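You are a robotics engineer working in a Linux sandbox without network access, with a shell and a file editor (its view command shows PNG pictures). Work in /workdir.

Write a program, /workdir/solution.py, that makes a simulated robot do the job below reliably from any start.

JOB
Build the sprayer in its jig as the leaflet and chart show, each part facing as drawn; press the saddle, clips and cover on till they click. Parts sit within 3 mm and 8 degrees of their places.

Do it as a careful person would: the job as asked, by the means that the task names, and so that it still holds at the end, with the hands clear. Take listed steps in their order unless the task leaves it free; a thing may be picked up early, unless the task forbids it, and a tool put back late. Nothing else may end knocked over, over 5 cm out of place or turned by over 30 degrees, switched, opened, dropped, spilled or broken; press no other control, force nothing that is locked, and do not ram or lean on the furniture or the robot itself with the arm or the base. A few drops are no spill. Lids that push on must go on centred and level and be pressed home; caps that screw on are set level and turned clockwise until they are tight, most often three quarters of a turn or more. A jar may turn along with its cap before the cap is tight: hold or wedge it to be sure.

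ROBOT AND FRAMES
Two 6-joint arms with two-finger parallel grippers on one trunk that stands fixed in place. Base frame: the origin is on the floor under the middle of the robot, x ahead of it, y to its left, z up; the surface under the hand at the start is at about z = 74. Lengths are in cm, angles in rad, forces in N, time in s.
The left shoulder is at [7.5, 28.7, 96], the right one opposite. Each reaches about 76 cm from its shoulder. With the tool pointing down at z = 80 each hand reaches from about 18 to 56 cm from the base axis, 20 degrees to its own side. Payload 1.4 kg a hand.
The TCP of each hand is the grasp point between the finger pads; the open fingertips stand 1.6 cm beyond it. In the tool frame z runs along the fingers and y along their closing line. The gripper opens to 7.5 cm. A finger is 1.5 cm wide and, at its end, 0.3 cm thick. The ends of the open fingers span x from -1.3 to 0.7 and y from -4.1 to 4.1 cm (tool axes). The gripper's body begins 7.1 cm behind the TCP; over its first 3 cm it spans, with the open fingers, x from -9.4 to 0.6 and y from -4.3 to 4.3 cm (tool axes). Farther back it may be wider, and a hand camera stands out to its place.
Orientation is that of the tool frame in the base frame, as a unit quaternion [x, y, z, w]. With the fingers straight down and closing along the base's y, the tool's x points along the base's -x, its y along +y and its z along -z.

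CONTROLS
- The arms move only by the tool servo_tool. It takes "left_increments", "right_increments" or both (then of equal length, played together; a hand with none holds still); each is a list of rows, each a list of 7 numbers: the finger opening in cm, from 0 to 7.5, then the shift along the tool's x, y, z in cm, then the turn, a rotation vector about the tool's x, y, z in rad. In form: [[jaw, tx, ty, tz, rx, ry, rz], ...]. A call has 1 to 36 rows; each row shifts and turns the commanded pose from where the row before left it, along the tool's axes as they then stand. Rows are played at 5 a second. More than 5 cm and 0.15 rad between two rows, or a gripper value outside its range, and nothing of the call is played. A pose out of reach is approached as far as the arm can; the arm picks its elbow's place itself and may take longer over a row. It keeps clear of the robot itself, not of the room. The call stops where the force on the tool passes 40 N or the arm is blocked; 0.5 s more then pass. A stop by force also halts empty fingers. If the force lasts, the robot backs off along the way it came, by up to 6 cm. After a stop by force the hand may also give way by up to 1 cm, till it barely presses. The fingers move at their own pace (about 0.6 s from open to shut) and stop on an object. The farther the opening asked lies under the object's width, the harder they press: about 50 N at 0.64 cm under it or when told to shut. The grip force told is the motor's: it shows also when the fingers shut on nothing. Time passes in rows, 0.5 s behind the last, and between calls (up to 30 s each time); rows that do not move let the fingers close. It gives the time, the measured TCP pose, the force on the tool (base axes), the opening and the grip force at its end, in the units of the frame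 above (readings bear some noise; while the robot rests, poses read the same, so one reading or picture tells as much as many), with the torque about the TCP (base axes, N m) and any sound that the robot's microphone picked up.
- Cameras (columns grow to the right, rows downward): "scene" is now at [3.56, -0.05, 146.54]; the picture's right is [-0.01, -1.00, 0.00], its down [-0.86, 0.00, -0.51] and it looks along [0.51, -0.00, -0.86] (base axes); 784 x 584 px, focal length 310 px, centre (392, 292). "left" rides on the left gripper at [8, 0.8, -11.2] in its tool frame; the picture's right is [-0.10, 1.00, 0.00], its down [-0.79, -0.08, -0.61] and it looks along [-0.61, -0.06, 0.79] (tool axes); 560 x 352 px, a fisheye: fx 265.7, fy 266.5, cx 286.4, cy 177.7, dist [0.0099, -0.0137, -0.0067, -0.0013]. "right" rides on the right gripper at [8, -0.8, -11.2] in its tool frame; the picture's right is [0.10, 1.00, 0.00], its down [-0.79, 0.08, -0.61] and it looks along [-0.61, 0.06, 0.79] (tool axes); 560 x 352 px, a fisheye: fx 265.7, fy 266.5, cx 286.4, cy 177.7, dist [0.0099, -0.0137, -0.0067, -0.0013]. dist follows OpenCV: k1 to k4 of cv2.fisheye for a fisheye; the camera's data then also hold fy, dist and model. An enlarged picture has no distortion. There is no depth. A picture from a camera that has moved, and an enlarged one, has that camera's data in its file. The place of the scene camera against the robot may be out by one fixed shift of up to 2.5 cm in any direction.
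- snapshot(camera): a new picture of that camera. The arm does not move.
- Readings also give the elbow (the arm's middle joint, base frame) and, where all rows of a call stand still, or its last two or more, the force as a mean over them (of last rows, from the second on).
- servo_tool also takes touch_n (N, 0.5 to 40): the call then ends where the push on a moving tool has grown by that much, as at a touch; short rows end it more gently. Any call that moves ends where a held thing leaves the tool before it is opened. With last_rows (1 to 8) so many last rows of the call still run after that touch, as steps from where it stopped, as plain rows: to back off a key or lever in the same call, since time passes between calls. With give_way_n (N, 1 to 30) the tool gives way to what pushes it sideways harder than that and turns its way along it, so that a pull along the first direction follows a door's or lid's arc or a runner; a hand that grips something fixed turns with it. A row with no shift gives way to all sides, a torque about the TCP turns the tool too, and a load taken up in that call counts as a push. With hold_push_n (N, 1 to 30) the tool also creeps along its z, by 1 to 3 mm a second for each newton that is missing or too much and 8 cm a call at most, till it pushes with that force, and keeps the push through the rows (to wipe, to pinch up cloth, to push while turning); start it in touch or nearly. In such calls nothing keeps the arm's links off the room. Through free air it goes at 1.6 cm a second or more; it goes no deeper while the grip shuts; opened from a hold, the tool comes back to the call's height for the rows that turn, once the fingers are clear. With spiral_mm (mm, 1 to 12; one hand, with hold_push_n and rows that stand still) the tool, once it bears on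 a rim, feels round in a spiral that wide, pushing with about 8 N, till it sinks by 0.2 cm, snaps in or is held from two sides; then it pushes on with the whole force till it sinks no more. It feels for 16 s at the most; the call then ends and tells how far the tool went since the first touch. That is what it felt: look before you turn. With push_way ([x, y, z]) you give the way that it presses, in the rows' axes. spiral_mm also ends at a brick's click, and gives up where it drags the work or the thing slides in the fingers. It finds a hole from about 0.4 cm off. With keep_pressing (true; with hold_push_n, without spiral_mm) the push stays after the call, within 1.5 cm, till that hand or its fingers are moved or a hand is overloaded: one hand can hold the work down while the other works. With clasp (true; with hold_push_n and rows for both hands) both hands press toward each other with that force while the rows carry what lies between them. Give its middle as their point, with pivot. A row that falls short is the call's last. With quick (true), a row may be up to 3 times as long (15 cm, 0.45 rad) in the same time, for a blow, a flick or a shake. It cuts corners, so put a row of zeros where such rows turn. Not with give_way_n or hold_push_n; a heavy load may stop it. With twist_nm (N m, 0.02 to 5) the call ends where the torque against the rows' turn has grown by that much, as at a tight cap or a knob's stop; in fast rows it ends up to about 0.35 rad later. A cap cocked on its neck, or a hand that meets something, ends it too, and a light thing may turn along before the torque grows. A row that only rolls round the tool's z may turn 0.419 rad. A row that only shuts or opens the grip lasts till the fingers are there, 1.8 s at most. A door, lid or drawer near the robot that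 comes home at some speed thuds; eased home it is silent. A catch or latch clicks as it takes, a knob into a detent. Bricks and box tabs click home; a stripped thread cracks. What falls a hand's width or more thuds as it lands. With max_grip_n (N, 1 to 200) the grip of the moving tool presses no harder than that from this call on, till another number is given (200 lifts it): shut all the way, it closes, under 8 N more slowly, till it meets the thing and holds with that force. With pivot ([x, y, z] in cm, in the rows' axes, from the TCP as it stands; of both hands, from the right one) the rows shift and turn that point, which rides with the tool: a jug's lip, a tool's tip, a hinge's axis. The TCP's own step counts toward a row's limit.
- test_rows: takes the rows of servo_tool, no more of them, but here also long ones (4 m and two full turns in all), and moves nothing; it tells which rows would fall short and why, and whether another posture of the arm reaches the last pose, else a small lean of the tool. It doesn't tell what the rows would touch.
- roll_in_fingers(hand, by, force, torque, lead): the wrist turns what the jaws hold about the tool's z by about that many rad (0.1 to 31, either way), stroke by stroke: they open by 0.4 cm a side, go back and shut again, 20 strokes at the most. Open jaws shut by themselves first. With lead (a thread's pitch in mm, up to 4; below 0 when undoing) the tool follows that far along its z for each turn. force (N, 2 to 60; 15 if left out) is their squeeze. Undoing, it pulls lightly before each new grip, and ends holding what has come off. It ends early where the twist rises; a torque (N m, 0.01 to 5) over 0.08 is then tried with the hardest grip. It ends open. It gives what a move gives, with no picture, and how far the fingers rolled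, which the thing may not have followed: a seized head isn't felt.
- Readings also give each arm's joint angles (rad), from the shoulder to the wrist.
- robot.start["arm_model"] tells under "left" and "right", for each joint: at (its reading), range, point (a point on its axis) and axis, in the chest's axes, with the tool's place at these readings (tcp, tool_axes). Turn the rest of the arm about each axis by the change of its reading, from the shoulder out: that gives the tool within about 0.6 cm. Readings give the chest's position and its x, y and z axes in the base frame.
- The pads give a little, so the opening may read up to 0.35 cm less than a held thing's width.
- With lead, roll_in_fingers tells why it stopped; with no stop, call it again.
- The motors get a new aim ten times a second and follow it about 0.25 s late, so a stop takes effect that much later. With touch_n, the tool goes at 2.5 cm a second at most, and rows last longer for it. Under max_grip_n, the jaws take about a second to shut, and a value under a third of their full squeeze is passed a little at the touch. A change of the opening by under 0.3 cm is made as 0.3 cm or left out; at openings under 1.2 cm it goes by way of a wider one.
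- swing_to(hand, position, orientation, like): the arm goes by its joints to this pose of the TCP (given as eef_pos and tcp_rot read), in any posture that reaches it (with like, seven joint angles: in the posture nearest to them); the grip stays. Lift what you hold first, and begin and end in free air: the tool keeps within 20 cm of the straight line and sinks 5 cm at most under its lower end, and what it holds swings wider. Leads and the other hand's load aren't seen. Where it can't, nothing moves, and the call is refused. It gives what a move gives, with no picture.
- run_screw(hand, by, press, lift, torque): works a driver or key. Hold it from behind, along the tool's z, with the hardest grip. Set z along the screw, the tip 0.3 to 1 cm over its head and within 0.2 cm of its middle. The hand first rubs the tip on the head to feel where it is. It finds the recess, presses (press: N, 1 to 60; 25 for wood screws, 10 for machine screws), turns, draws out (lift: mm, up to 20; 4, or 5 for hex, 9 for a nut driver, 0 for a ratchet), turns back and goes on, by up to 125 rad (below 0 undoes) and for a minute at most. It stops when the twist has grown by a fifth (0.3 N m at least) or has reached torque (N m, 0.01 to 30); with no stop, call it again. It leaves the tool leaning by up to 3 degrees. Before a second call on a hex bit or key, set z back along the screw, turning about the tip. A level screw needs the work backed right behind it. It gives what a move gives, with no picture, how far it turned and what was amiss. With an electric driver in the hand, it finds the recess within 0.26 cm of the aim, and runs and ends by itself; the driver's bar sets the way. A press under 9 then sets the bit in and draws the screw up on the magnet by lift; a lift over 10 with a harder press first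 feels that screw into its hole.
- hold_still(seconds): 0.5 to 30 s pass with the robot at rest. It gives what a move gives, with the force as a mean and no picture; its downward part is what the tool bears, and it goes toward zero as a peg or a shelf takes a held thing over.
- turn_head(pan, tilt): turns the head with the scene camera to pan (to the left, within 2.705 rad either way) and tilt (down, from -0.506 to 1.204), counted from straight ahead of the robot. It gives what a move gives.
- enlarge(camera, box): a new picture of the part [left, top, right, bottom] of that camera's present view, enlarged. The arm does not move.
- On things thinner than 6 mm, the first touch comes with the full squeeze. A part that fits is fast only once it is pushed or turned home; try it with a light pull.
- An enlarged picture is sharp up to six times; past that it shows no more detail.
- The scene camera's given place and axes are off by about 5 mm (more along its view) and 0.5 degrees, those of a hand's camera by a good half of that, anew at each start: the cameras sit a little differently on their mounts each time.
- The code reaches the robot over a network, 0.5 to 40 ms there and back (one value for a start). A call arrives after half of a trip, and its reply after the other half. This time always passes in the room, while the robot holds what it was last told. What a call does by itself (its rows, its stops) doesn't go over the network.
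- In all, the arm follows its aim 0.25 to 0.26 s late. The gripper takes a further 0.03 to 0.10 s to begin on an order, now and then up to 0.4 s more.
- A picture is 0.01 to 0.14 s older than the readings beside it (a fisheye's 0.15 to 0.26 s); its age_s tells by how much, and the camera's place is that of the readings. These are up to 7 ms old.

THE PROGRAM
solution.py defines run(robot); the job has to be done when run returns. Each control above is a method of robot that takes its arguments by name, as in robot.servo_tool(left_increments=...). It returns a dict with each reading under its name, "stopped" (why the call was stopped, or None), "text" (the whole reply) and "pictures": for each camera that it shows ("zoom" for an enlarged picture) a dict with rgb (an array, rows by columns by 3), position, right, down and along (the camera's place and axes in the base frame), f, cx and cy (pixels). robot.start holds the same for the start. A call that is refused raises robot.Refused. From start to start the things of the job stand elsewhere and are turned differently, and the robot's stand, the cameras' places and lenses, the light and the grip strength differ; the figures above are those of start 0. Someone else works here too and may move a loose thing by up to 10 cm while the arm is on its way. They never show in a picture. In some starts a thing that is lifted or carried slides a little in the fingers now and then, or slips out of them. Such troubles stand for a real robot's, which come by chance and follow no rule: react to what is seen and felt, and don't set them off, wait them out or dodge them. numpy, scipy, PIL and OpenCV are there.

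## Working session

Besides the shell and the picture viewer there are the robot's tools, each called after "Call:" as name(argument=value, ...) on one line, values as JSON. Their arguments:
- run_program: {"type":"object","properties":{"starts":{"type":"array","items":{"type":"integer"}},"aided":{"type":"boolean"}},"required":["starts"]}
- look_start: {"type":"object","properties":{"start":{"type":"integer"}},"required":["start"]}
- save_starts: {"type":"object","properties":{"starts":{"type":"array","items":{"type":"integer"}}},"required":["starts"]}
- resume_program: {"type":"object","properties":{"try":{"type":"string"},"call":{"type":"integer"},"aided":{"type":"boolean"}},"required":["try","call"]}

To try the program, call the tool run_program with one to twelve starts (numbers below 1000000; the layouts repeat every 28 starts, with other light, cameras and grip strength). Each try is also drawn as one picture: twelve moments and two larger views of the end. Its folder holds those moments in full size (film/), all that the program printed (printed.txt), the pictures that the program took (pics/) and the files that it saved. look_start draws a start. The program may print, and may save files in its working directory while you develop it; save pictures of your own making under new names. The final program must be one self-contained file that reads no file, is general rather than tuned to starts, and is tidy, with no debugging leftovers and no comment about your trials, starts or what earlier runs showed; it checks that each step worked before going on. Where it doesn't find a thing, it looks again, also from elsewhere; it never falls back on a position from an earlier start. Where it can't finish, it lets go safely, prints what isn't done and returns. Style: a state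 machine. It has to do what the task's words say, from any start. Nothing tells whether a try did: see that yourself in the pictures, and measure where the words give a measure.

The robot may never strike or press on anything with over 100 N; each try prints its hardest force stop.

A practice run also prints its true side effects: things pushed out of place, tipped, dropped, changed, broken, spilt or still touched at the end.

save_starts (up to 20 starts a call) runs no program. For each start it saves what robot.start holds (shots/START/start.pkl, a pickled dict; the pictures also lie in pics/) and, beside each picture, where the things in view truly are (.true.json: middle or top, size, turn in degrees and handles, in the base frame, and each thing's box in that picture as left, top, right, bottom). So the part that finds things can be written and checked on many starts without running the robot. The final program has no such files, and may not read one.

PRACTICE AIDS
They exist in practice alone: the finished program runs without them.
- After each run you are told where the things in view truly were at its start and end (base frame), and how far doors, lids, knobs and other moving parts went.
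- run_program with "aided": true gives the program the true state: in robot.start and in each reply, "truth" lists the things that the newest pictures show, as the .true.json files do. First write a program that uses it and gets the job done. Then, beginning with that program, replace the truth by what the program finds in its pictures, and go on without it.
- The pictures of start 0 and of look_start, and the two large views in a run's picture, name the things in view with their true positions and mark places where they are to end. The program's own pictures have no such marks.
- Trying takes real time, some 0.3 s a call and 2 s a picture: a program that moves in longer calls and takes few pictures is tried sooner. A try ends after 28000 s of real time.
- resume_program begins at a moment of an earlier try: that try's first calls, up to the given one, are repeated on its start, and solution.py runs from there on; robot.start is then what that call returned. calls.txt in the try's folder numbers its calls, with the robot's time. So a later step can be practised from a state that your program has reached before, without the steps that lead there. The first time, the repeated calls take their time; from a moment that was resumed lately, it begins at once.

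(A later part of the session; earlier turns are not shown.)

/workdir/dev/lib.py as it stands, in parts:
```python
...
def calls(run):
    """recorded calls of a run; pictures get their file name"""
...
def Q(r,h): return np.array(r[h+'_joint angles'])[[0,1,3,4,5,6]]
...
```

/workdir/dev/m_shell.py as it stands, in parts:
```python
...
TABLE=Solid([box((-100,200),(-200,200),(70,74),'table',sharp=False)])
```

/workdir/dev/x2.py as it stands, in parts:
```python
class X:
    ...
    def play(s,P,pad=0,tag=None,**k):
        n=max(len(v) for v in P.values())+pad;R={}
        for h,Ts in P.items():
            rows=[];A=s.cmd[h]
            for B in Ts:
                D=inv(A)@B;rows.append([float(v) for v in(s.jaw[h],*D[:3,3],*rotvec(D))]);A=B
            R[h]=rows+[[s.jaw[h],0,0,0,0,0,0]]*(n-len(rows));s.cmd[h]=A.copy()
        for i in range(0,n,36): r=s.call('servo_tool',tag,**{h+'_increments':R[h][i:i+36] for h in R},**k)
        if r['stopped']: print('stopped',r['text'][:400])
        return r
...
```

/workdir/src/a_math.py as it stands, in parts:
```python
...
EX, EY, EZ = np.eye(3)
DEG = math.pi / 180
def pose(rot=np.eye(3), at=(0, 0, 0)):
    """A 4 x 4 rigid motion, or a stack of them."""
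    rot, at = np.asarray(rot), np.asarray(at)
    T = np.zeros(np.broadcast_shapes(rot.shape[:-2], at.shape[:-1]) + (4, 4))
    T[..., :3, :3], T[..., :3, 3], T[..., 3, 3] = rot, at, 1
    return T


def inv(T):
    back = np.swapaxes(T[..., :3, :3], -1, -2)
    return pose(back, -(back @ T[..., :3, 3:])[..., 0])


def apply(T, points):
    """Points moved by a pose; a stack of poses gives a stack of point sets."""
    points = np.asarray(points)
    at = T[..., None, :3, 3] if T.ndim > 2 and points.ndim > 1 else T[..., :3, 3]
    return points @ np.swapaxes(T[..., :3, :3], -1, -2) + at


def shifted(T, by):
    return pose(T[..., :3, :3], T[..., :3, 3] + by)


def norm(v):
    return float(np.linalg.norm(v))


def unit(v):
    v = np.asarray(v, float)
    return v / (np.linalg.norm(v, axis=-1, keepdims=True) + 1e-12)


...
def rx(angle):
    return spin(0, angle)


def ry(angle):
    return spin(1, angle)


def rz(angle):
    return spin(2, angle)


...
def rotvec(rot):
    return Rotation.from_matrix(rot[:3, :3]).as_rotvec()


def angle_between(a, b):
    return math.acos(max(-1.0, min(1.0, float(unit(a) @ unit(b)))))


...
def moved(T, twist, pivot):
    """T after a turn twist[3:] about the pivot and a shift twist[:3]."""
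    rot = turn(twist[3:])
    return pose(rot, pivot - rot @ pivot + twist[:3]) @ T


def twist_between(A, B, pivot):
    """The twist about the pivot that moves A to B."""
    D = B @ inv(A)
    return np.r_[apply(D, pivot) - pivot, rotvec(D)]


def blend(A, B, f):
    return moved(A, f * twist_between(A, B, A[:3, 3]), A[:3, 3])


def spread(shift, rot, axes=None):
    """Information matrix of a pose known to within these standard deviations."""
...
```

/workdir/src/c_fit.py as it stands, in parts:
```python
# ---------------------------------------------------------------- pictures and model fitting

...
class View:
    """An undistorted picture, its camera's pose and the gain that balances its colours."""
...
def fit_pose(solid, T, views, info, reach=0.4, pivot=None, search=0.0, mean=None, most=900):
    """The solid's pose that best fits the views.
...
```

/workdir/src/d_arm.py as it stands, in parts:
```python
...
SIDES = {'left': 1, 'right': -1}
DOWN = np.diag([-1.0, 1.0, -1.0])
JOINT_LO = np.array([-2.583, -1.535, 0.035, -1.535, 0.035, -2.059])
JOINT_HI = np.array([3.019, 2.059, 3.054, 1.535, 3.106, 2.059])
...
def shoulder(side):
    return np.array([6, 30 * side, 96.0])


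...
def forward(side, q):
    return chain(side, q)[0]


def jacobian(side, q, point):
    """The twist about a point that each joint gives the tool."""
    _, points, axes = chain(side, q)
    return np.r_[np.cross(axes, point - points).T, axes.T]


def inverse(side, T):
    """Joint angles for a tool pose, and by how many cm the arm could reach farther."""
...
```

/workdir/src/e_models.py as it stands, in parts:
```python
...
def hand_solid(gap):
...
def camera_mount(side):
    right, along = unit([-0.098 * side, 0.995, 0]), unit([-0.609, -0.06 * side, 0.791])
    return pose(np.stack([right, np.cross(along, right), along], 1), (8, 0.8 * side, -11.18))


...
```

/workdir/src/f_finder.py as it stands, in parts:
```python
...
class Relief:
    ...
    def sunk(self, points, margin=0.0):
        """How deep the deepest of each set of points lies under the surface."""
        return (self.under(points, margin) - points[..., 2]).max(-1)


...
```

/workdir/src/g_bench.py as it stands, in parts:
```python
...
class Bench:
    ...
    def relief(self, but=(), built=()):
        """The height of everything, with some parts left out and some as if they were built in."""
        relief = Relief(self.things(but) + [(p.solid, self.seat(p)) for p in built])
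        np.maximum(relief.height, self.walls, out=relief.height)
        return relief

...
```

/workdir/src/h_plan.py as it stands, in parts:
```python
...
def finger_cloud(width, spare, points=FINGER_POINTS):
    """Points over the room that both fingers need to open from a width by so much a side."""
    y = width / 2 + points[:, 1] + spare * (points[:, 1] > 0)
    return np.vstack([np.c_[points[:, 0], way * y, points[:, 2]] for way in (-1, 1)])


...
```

View /tmp/a.png

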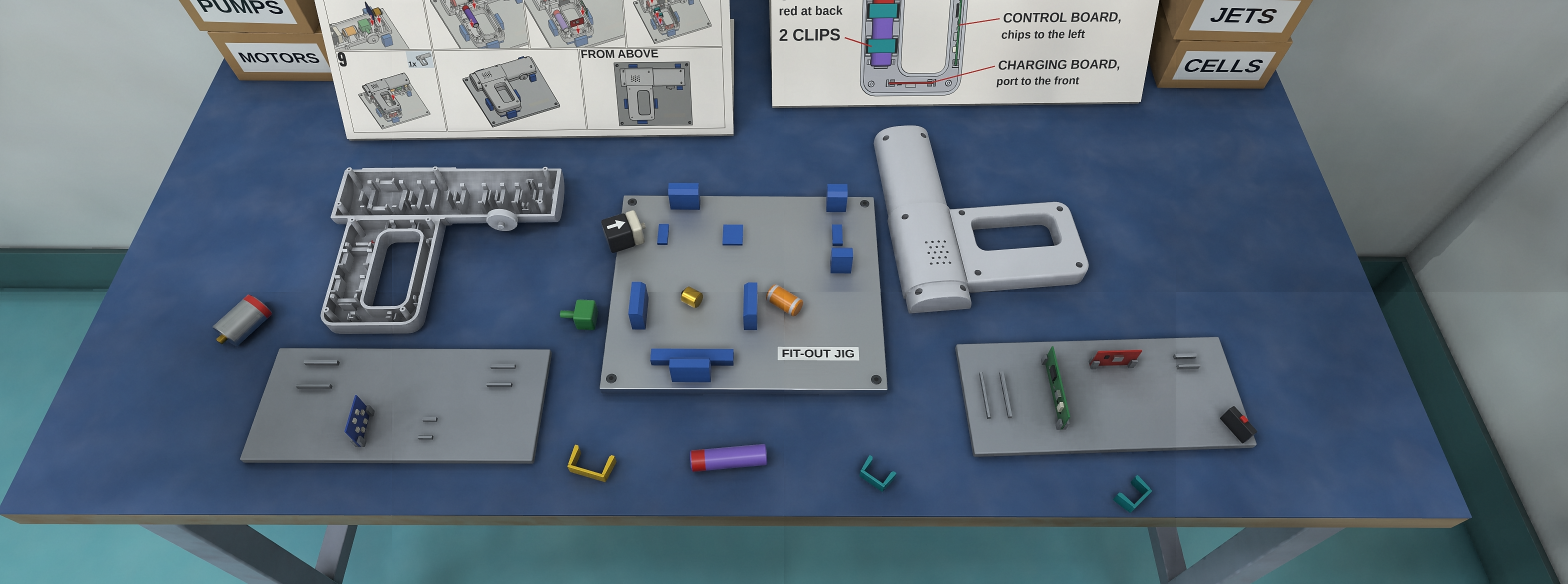

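```bash
cd /workdir/dev; OMP_NUM_THREADS=1 python3 -c "
from lib import *
L=calls('011_start29')
print(repr(L[12][2]['left_tcp_rot']),repr(L[12][2]['left_eef_pos']),repr(L[12][2]['left_joint angles']),repr(L[12][2]['left_finger_gap']))
prev=None
for n,k,r,t in L[12:]:
    H=pose(Rotation.from_quat(r['left_tcp_rot']).as_matrix(),r['left_eef_pos']);q=inverse(1,H)[0]
    if n=='servo_tool':
        if prev is None: C=t[1]['left']
        else: C=t[1]['left']
    c=inverse(1,C)[0]
    w=np.r_[r['left_contact_force'],np.array(r['left_ft_torque'])*100];tau=jacobian(1,q,H[:3,3]).T@w
    print(t[0].ljust(6),((c-q)*1e3).round(1),((q-(prev if prev is not None else q))*1e3).round(1),(-tau/np.array([8,8,8,1,1,1.])).round(0));prev=q
print((Q(r,'left')-q)*1e3)
"
```

```text
[0.002, 0.966, -0.003, 0.258] [55.98, 5.83, 85.33] [0.485, 0.927, 0.0, 1.018, 0.724, 1.799, 0.428] 7.52
a      [ -1.1   0.9  11.7 -11.4   6.4   1.6] [0. 0. 0. 0. 0. 0.] [-6.  7. 15. 98. 12. -7.]
still  [ -1.4  -0.5  13.3 -13.5   7.1   0.9] [ 0.3  1.4 -1.7  2.1 -0.7  0.7] [ -4.  -4.  -4. -17.  16.   1.]
still  [ -1.4  -0.5  13.3 -13.5   7.1   0.9] [0. 0. 0. 0. 0. 0.] [ -7.   2.  -2. -30.  19.   2.]
still  [ -1.4  -0.6  13.1 -13.2   7.1   0.9] [ 0.   0.1  0.3 -0.3  0.   0. ] [ -1.   5.  -1. -28.   4.   1.]
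zero   [ -1.4  -0.6  13.1 -13.2   7.1   0.9] [0. 0. 0. 0. 0. 0.] [ -3.   0.  -3. -28.   9.  -1.]
zero   [ -1.4  -0.6  13.1 -13.2   7.1   0.9] [0. 0. 0. 0. 0. 0.] [  2.  -6.  -6. -28.  -1.   7.]
zero   [ -1.4  -0.6  13.1 -13.2   7.1   0.9] [0. 0. 0. 0. 0. 0.] [ -1.   3.  -2. -26.   4.   3.]
step   [-2.3  4.   4.5 -9.5  6.6  0.1] [0. 0. 0. 0. 0. 0.] [  1.  -3.  -5. -33.  -2.   1.]
step   [-2.   6.6 -2.2 -5.2  6.8  0.4] [-1.2  2.1 -1.9 -0.5 -0.6 -1.1] [  4.  -8. -12. -69.  -9.  11.]
step   [-6.   7.  -2.4  2.5  3.8  0.2] [ 3.1  4.3 -8.5 -3.9  2.6 -0.6] [ -5.   4.  14. 105.  12.  -7.]
step   [-3.   3.8  2.3 -1.1  5.2 -1.6] [ -3.9   8.  -13.5   7.4  -1.9   0.9] [   2.  -17.  -29. -184.   -4.   16.]
step   [-3.2  6.4 -0.9  1.7  4.1 -1.3] [-0.6  2.2 -5.8  1.1  0.7 -1.1] [ -3.  -3.  -7. -51.   9.   1.]
still  [-3.2  6.4 -0.9  1.7  4.1 -1.3] [0. 0. 0. 0. 0. 0.] [  1.  -4.  -7. -38.  -1.   3.]
step   [-2.3  2.8  7.7 -2.2  6.3 -0.8] [ 0.  -1.2  0.4  0.  -1.8  0.3] [-4.  5. 11. 76.  9. -3.]
step   [-2.2 -1.   0.7 -1.7  4.5 -1.4] [ 0.7 -1.  15.7 -4.4  2.2  1.5] [-1.  4. 10. 73.  3. -6.]
step   [-1.6 -6.1  6.9 -5.6  4.4  0.8] [ 0.3  0.4  2.5  0.1  0.4 -1.5] [-1.  3.  6. 45. -0. -1.]
step   [-0.7 -7.3  3.5 -4.4  6.5  0.8] [ 0.  -3.4 12.  -5.  -1.6  0.8] [-7.  2. 11. 88. 19. -6.]
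step   [-2.6 -9.   6.2 -5.6  6.1  1.1] [ 2.8 -3.   5.8 -2.5  0.8  0.6] [ -3.  13.  29. 193.  11. -12.]
step   [ -1.3 -11.3  10.4 -12.2   6.3  -0.3] [-3.1 -0.2  0.7  4.  -1.  -0.2] [ 0. 13. 12. 46.  1. -4.]
step   [ -2.1 -12.8   8.6  -9.2   5.9  -1. ] [-0.9 -1.1  6.5 -5.6 -0.4 -0.9] [-2.  4.  8. 52.  5. -5.]
step   [-3.2 -8.6  5.1 -7.7  4.3 -1.5] [-0.6 -6.7  8.2 -4.   0.8 -1. ] [ -9.   4.  19. 150.  30. -18.]
step   [ -2.8  -9.5   6.3 -10.4   5.1  -3.6] [-2.2 -1.6  3.5  0.2 -1.5  0.5] [ 5.  4. 13. 91. -8. -5.]
step   [ -2.4 -12.3  10.7 -12.8   3.4  -3. ] [-2.1  0.3  0.2 -0.1  0.8 -2.3] [-7. -1.  3. 28. 18. -7.]
still  [ -2.7 -12.1  10.3 -12.7   3.3  -3.2] [ 0.3 -0.2  0.4 -0.1  0.1  0.2] [ 0. -1.  3. 26.  2. -2.]
step   [-3.4 -7.8  1.7 -6.3  2.  -3.4] [ 2.5 -1.8  4.  -3.9  2.1  1.7] [ 3.  5. 11. 71. -4. -3.]
step   [-2.2 -6.3 -2.3 -3.5  2.6 -2.3] [ 0.5  1.  -0.7 -0.2  0.2  0.5] [  4.  -4.  -5. -29.  -8.   4.]
step   [-0.2 -2.7 -7.1 -0.8  5.7  1.2] [-0.2 -1.1  0.2 -0.2 -2.3 -1.9] [  5.  -4.  -4. -18. -10.   4.]
step   [-0.2 -1.4 -6.3  1.3  5.4 -0.2] [ 1.7  1.3 -5.6  0.4  1.1  3. ] [  1.  -2.  -6. -44.  -2.   8.]
step   [ 0.4 -2.6  8.3 -5.2  4.8  1.4] [  1.1   3.8 -19.4   9.1   1.4  -0. ] [  -3.   -4.  -14. -101.    6.    8.]
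step   [ 1.  -2.1  2.1  0.6  5.1  1.9] [-0.6 -1.3  3.6 -2.4 -0.3 -0.5] [   4.  -10.  -19. -117.  -12.   11.]
step   [ 0.5 -3.3  2.2  1.5  4.9  1.4] [ 0.5  0.4 -2.8  2.5  0.2  0.5] [ 4. -1.  2. 22. -9.  3.]
step   [ 2.4 -3.7 -0.   0.5  7.6  2.3] [-1.9 -0.3 -0.4  4.3 -2.7 -0.8] [  -4.  -12.  -26. -168.   11.    8.]
step   [ 1.6 -3.5 -2.8  2.9  7.2  1.5] [ 0.8 -0.9  0.1  1.   0.4  0.7] [ -2.  -5.  -6. -28.   6.  -0.]
step   [ 1.6 -4.3 -5.8  6.7  7.2  1.5] [ 0.   0.1  0.3 -0.3  0.   0. ] [  0.  -4.  -4. -17.  -1.   0.]
still  [ 1.6 -4.2 -5.5  6.3  7.2  1.5] [ 0.  -0.1 -0.3  0.3  0.   0. ] [  2.  -3.  -3. -13.  -5.   5.]
step   [ 1.5 -3.8 -2.3  2.7  7.1  1.4] [ 0.2  0.3 -0.5  0.3  0.1  0.2] [-1. -2. -2. -8.  5.  2.]
step   [ 1.6 -2.1 -0.7  2.7  8.4  3.7] [-0.2 -1.   1.1 -3.5 -1.3 -2.3] [  -2.   -2.  -14. -114.   -1.    7.]
step   [ 0.9 -0.9  2.7 -2.   8.1  3.1] [ 0.7 -0.4 -0.8  1.4  0.3  0.6] [  3.  -5.  -5. -19.  -7.   4.]
step   [ 0.9 -0.2  5.1 -5.1  8.1  3.1] [ 0.   0.1  0.3 -0.3  0.   0. ] [-0.  7.  4.  3. -2.  6.]
step   [ 0.9  0.3  6.9 -7.4  8.1  3.1] [ 0.   0.2  0.8 -1.   0.   0. ] [ 3.  3.  2.  2. -7.  3.]
up     [ 0.6 -7.2 -5.1  4.5  7.1  2.1] [  0.3  -2.2 -30.   39.8   1.    1. ] [-3. -9. -6. -7. 10. -1.]
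down2  [-0.2  0.1  8.  -6.7  6.8  2.4] [  0.9   2.5  28.9 -40.5   0.3  -0.3] [ -0.   4.  -0. -17.   3.   4.]
still  [-0.2  0.3  8.8 -7.7  6.8  2.4] [ 0.  -0.2 -0.8  1.   0.   0. ] [-1.  6.  5. 21.  4. -1.]
up     [-1.1 -5.  -9.4  6.3  6.3  0.5] [  0.9  -4.4 -23.7  37.7   0.5   1.9] [  4. -26. -17. -34.   1.   7.]
down4  [-0.6  0.9  5.1 -6.7  7.  -0.3] [ -0.6   3.9  27.4 -38.7  -0.7   0.8] [ 0.  5.  6. 30. -0. -1.]
still  [-0.5  1.5  3.5 -5.8  7.  -0.2] [-0.1 -0.6  1.6 -1.  -0.  -0.1] [ 1.  3.  5. 28.  1. -2.]
up     [ -0.  -11.3   7.3  -3.9   6.8   1.5] [ -0.5   3.1 -45.7  49.9   0.2  -1.7] [  2.  -9. -12. -64.  -0.   3.]
down8  [  0.1   0.5  11.  -12.1   7.3   0.4] [ -0.2  -2.   38.2 -43.5  -0.5   1.1] [-1.  2. 12. 90.  5. -7.]
still  [-0.   2.   5.  -7.7  7.2  0.2] [ 0.2 -1.5  6.  -4.5  0.1  0.2] [ 2.  3.  2. -2. -2.  3.]
up     [-0.2 -6.7 -4.2  2.1  4.9  1.6] [  0.2  -1.  -32.7  41.9   2.3  -1.4] [ -9.   6.  16. 118.  25. -18.]
down8  [ -0.4   0.4   4.7 -11.6   5.3  -0.5] [  0.2   2.6  33.  -38.   -0.4   2.1] [ -2.  -4.  -6. -38.   4.   1.]
still  [ -0.4   0.6   5.2 -12.3   5.3  -0.5] [ 0.  -0.1 -0.5  0.7  0.   0. ] [-1. -1. -0. -3.  1.  0.]
[-0.867 -1.371  1.787 -2.337 -1.932 -0.996]
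```

```bash
cd /workdir; cat dev/m_jig.py | tail -25; cat > src/i_hand.py <<'EOF'


# ---------------------------------------------------------------- moving an arm and looking with its camera

PLAY = np.array([0.002, 0, 0, 0, 0.002, 0])
STIFFNESS = np.array([8000, 8000, 8000, 1000, 1000, 1000])
WIDE_OPEN = 7.5


class Stopped(Exception):
    """A move did not run to its end."""


class Arm:
    """One arm. Its poses are true ones, as far as the calibration of its joints and its camera goes."""

    def __init__(self, robot, name):
        self.robot, self.name, self.side = robot, name, SIDES[name]
        self.offsets, self.mount = np.zeros(6), pose()
        self.links = None
        self.read(robot.start)
        self.command, self.lead = self.motors, np.zeros(6)
        self.jaw, self.parked, self.heard = WIDE_OPEN, False, ''

    def read(self, reply):
        self.reading = pose(Rotation.from_quat(reply[self.name + '_tcp_rot']).as_matrix(), reply[self.name + '_eef_pos'])
        self.motors = inverse(self.side, self.reading)[0]
        self.links = self.motors if self.links is None else np.clip(self.links, self.motors - PLAY, self.motors + PLAY)
        self.gap, self.force = reply[self.name + '_finger_gap'], np.array(reply[self.name + '_contact_force'])

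    @property
    def joints(self):
        return self.links + self.offsets

    @property
    def T(self):
        return forward(self.side, self.joints)

    def send(self, rows, **options):
        for first in range(0, len(rows), 36):
            reply = self.robot.servo_tool(**{self.name + '_increments': rows[first:first + 36]}, **options)
            self.read(reply)
            self.heard += str(reply.get('sound', ''))
            if reply['stopped']:
                self.command, self.lead = self.motors, np.zeros(6)
                raise Stopped(reply['stopped'])

    def play(self, waypoints, pace, rest=1):
        """Commands the motors through these angles, easing in and out, at up to pace cm a row."""
        waypoints = np.vstack([self.command, waypoints])
        tools = forward(self.side, waypoints)
        steps = inv(tools[:-1]) @ tools[1:]
        cost = [max(norm(step[:3, 3]) / pace, norm(rotvec(step)) / min(0.12, 0.06 * pace), 1e-6) for step in steps]
        marks, count = np.r_[0, np.cumsum(cost)], math.ceil(sum(cost))
        speeds = np.r_[0.3, 0.7, np.ones(count - 2), 0.7, 0.3] if count > 1 else np.ones(1)
        times = np.r_[0, np.cumsum(speeds)] * marks[-1] / speeds.sum()
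        tools = forward(self.side, np.stack([np.interp(times, marks, angles) for angles in waypoints.T], 1))
        rows = [[self.jaw, *step[:3, 3].tolist(), *rotvec(step).tolist()] for step in inv(tools[:-1]) @ tools[1:]]
        self.command, self.parked = waypoints[-1], False
        self.send(rows + [[self.jaw] + [0.0] * 6] * rest)

    def aims(self, tools):
        return inverse(self.side, tools)[0] - self.offsets + self.lead

    def line(self, goal, pace=1.2):
        """Moves the tool in a straight line."""
        start = forward(self.side, self.command + self.offsets - self.lead)
        self.play(self.aims(np.array([blend(start, goal, f) for f in np.linspace(0, 1, 7)[1:]])), pace)

    def settle(self, goal, within=0.06, tries=6):
        """Leads the command on till the tool, which trails it, is at the goal."""
        for _ in range(tries):
            error = twist_between(self.T, goal, goal[:3, 3])
            if norm(error[:2]) < within and abs(error[2]) < 2 * within and norm(error[3:]) < 0.01:
                return True
            self.lead = np.clip(self.lead + 0.9 * (inverse(self.side, goal)[0] - self.joints), -0.05, 0.05)
            self.play(self.aims(goal), 1.0, 0)
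        return False

    def reach(self, goal, within=0.06, pace=1.2):
        self.line(goal, pace)
        return self.settle(goal, within)

    def travel(self, goal, relief, load=np.zeros((0, 3)), clearance=2.0):
        """Swings to a pose by the joints, lifting the hand and its load over what stands in the way."""
        fingers = [finger_cloud(gap, 0, FINGER_CORNERS) for gap in (self.gap, max(self.jaw, 0))]
        cloud = np.vstack([BODY_POINTS[self.side], *fingers, load])
        share = np.linspace(0, 1, 61)[:, None]
        direct = forward(self.side, self.joints + share * (inverse(self.side, goal)[0] - self.joints))
        inward = unit((shoulder(self.side) - direct[:, :3, 3]) * (1, 1, 0)) * np.sin(np.pi * share)
        routes = []
        for pull in (0, 5, 10, 15):
            tools = shifted(direct, pull * inward)
            lift = np.maximum(0, relief.sunk(apply(tools, cloud), 1.2) + clearance)
            routes.append((lift.max() + 0.2 * pull, tools, lift))
        _, tools, lift = min(routes, key=lambda route: route[0])
        height = np.pad(tools[:, 2, 3] + lift, 1, 'edge')
        height = np.max([height[:-2], height[1:-1], height[2:]], 0)
        tools[:, 2, 3] = np.minimum(np.maximum.accumulate(height), np.maximum.accumulate(height[::-1])[::-1])
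        self.lead = np.zeros(6)
        self.play(self.aims(np.concatenate([tools, [goal]])), 3.0 if len(load) else 4.2)

    def park(self, relief):
        """Moves the hand out of the other's way and out of the scene camera's view."""
        if not self.parked:
            self.travel(pose(DOWN, (24, 58 * self.side, 100)), relief, clearance=4.0)
            self.parked = True

    def set_jaw(self, opening, force=None):
        self.jaw = float(np.clip(opening, 0, WIDE_OPEN))
        self.send([[self.jaw] + [0.0] * 6] * 3, **({'max_grip_n': force} if force else {}))

    def push(self, force, point, pace=0.8):
        """Sets the command as far beyond the present one as it takes to press on a point with this force."""
        torques = jacobian(self.side, self.joints, point)[:3].T @ force
        self.play(self.command + np.linspace(0, 1, 5)[1:, None] * torques / STIFFNESS, pace, 2)

    def hand(self):
        return hand_solid(max(self.gap, 0)), self.T

    def camera(self):
        return self.T @ self.mount @ camera_mount(self.side)

    def look(self, point, radius, others):
        """An enlarged view of what lies within a radius of a point, with the things known to be in it."""
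        to = apply(inv(self.camera()), point)
        lens = self.robot.start['pictures'][self.name]
        size = np.array(lens['rgb'].shape[1::-1])
        centre = (lens['cx'], lens['cy']) + lens['f'] * angle_between(to, EZ) * unit(to[:2])
        half = np.array([lens['f'] * min(0.62, math.atan(radius / norm(to))), 10])
        centre = np.clip(centre, half, size - half)
        box = np.rint(np.r_[centre - half, centre + half]).astype(int).tolist()
        view = View.of(self.robot.enlarge(camera=self.name, box=box)['pictures']['zoom'])
        view.T = self.T @ self.mount @ inv(self.reading) @ view.T
        view.others = others + [self.hand()]
        return view


# ---------------------------------------------------------------- calibration

Glimpse = namedtuple('Glimpse', 'arm links camera whiten')


class Calibration:
    """Finds the joints' offsets, the cameras' mounts and the jig's place from views of the jig and the fingers."""
    POSTURES = [(15, 0, 0, 12), (5, 0, 55, 11), (20, 0, -60, 10), (35, 0, 10, 8), (0, 18, -35, 8), (25, -15, 85, 8),
                (30, 15, -90, 8), (-10, -15, 15, 8), (25, 0, 35, 9), (25, 0, -30, 9), (40, 0, 60, 9), (40, 0, -60, 9)]
    DOUBT = np.r_[np.tile(np.repeat([0.035, 0.25, 0.006], [6, 3, 3]), 2), 2.0, 2.0, 0.015]

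    def __init__(self, arms, bench):
        self.arms, self.bench, self.first_guess = arms, bench, bench.jig
        self.jig_views, self.finger_views = [], []
        self.unknowns = np.zeros(len(self.DOUBT))

    def viewpoints(self, arm):
        """Poses over the jig, turned many ways, from which the hand's camera looks at it."""
        for tilt, roll, yaw, height in self.POSTURES:
            middle = self.bench.jig[:3, 3]
            heading = math.atan2(*(middle - shoulder(arm.side))[1::-1])
            rot = rz(heading) @ ry(-tilt * DEG) @ rx(arm.side * roll * DEG) @ rz(arm.side * yaw * DEG) @ DOWN
            camera = pose(rot, height * EZ) @ camera_mount(arm.side)
            aim = camera[:3, 3] - camera[:3, 2] * camera[2, 3] / camera[2, 2]
            T = pose(rot, middle - 0.7 * aim + height * EZ)
            q, slack = inverse(arm.side, T)
            if slack > 1.5 and np.minimum(q - JOINT_LO, JOINT_HI - q).min() > 0.12:
                yield T

    def observe(self, arm):
        """Measures the jig and the fingers from where the arm stands; tells whether the jig was found."""
        jig = self.bench.jig
        view = arm.look(jig[:3, 3], 15, [(TABLE, pose()), (JIG, jig)])
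        hand, view.others = view.others[2], [view.others[0], view.others[2]]
        small, tcp = view.cut(np.zeros(2), view.size, 0.5), arm.T[:3, 3]
        fit = fit_pose(JIG, jig, [small], spread(2.5, 0.08), reach=1.5, pivot=tcp, search=3.5, most=400)
        for reach, picture in ((0.6, small), (0.2, view)):
            fit = fit_pose(JIG, fit.T, [picture], spread(2.5, 0.08), reach=reach, pivot=tcp)
        if fit.score < 0.45:
            return False
        camera = inv(arm.T @ arm.mount) @ view.T
        self.jig_views.append((Glimpse(arm, arm.links, camera, self.whitener(fit, 0.05, 0.002)), inv(fit.T) @ view.T))
        view.others = [(TABLE, pose()), (JIG, fit.T)]
        fit = fit_pose(*hand, [view], spread(0.4, 0.02), reach=0.25, pivot=tcp, search=0.6)
        if fit.score > 0.5 and fit.count > 20:
            self.finger_views.append((Glimpse(arm, arm.links, camera, self.whitener(fit, 0.06, 0.03)), inv(fit.T) @ view.T))
        self.solve()
        return True

    @staticmethod
    def whitener(fit, shift, rot):
        return np.linalg.inv(np.linalg.cholesky(np.linalg.inv(fit.info) + np.linalg.inv(spread(shift, rot))))

    def adopt(self, unknowns):
        for arm, own in zip(self.arms.values(), unknowns[:24].reshape(2, 12)):
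            arm.offsets, arm.mount = own[:6], moved(pose(), own[6:], camera_mount(arm.side)[:3, 3])
        self.bench.jig = moved(self.first_guess, np.r_[unknowns[24:26], 0, 0, 0, unknowns[26]], self.first_guess[:3, 3])

    def misfits(self, unknowns):
        self.adopt(unknowns)
        rows = []
        for views in (self.jig_views, self.finger_views):
            for (arm, links, camera, whiten), measured in views:
                tool = forward(arm.side, links + arm.offsets)
                seen = (self.bench.jig if views is self.jig_views else tool) @ measured
                rows.append(whiten @ twist_between(tool @ arm.mount @ camera, seen, tool[:3, 3]))
        return np.array(rows)

    def solve(self):
        weights = 1.0
        for _ in range(3):
            misfits = self.misfits(self.unknowns)
            slopes = np.stack([((self.misfits(self.unknowns + 0.01 * step) - misfits) * weights).ravel() / 0.01
                               for step in np.diag(self.DOUBT)], 1)
            change = np.linalg.solve(slopes.T @ slopes + np.eye(len(self.DOUBT)),
                                     -slopes.T @ (misfits * weights).ravel() - self.unknowns / self.DOUBT)
            self.unknowns = self.unknowns + change * self.DOUBT
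            weights = 1 / np.sqrt(1 + (self.misfits(self.unknowns) ** 2).sum(1, keepdims=True) / 25)
EOF
```

```text
def jig(p):
    g=type('g',(),p);L=[box(about(g.ox,g.px),about(g.oy,g.py),(-1,0),'grey',bevel=.1)]
    def blk(axis,a,s,span):
        L.append(prism([(a,0),(a+s*g.t,0),(a+s*g.t,g.h),(a+s*g.cw,g.h),(a,g.h-g.ch)],1-axis,*span,'blue'))
    blk(0,g.ax,1,(g.a0,g.a1));blk(0,g.bx,1,(g.b0,g.b1));blk(0,g.cx,-1,(g.b0,g.b1));blk(1,g.dy,1,(g.d0,g.d1));blk(1,g.ey,-1,(g.d0,g.d1));blk(0,g.fx,-1,(g.f0,g.f1))
    L+=[box((g.s0,g.s1),(g.s2,g.s3),(0,g.sh),'blue'),box((g.q0,g.q1),about(g.qa,g.qw),(0,g.qh),'blue'),box((g.q0,g.q1),about(g.qb,2*g.qw),(0,g.qh2),'blue'),box((g.q0,g.q1),about(g.qc,g.qw),(0,g.qh),'blue')]
    return Solid(L)
if __name__=='__main__':
    P=runpics('008_start0');S=jig(JG);obs=[];meta=[]
    T0=pose(np.eye(3),[53.5,-4,75]);F=fingers(FG,7.5)
    v=V(P[1][0]);f=fit_pose(S,T0,[v],spread(1,.01),reach=.6,search=2);print(f.score,f.T[:3,3]);obs.append([v,f.T,spread(3,.02),T0]);meta.append(None)
    n=0
    for fn,e in P:
        if e['tag']!='jig':continue
        h='left' if n<16 else 'right';n+=1
        v=V(fn);H=readT(e,h);v.others=[(F,H)];piv=H[:3,3]
        f=fit_pose(S,T0,[v],spread(1,.07),reach=.8,pivot=piv,search=2.5)
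        f=fit_pose(S,f.T,[v],spread(1,.07),reach=.5,pivot=piv,mean=T0)
        obs.append([v,f.T,spread(3,.3),T0]);meta.append((h,e))
    par=dict(JG)
    bundle(jig,par,[k for k in par if k not in('ax','fx','dy','ey')]+['ax','dy'],obs,reaches=(.5,.4,.3,.2,.1,.07),psig=.3)
    pickle.dump((par,obs,meta),open('/tmp/jig.pkl','wb'))
    S=jig(par)
    for o,m in zip(obs[1:],meta[1:]):
        H=readT(m[1],m[0]);tw=twist_between(o[1],T0,H[:3,3]);print(m[0],H[:3,3].round(0),np.round(m[1][m[0]+'_joint angles'],1),tw[:3].round(2),(tw[3:]/DEG).round(1))
```

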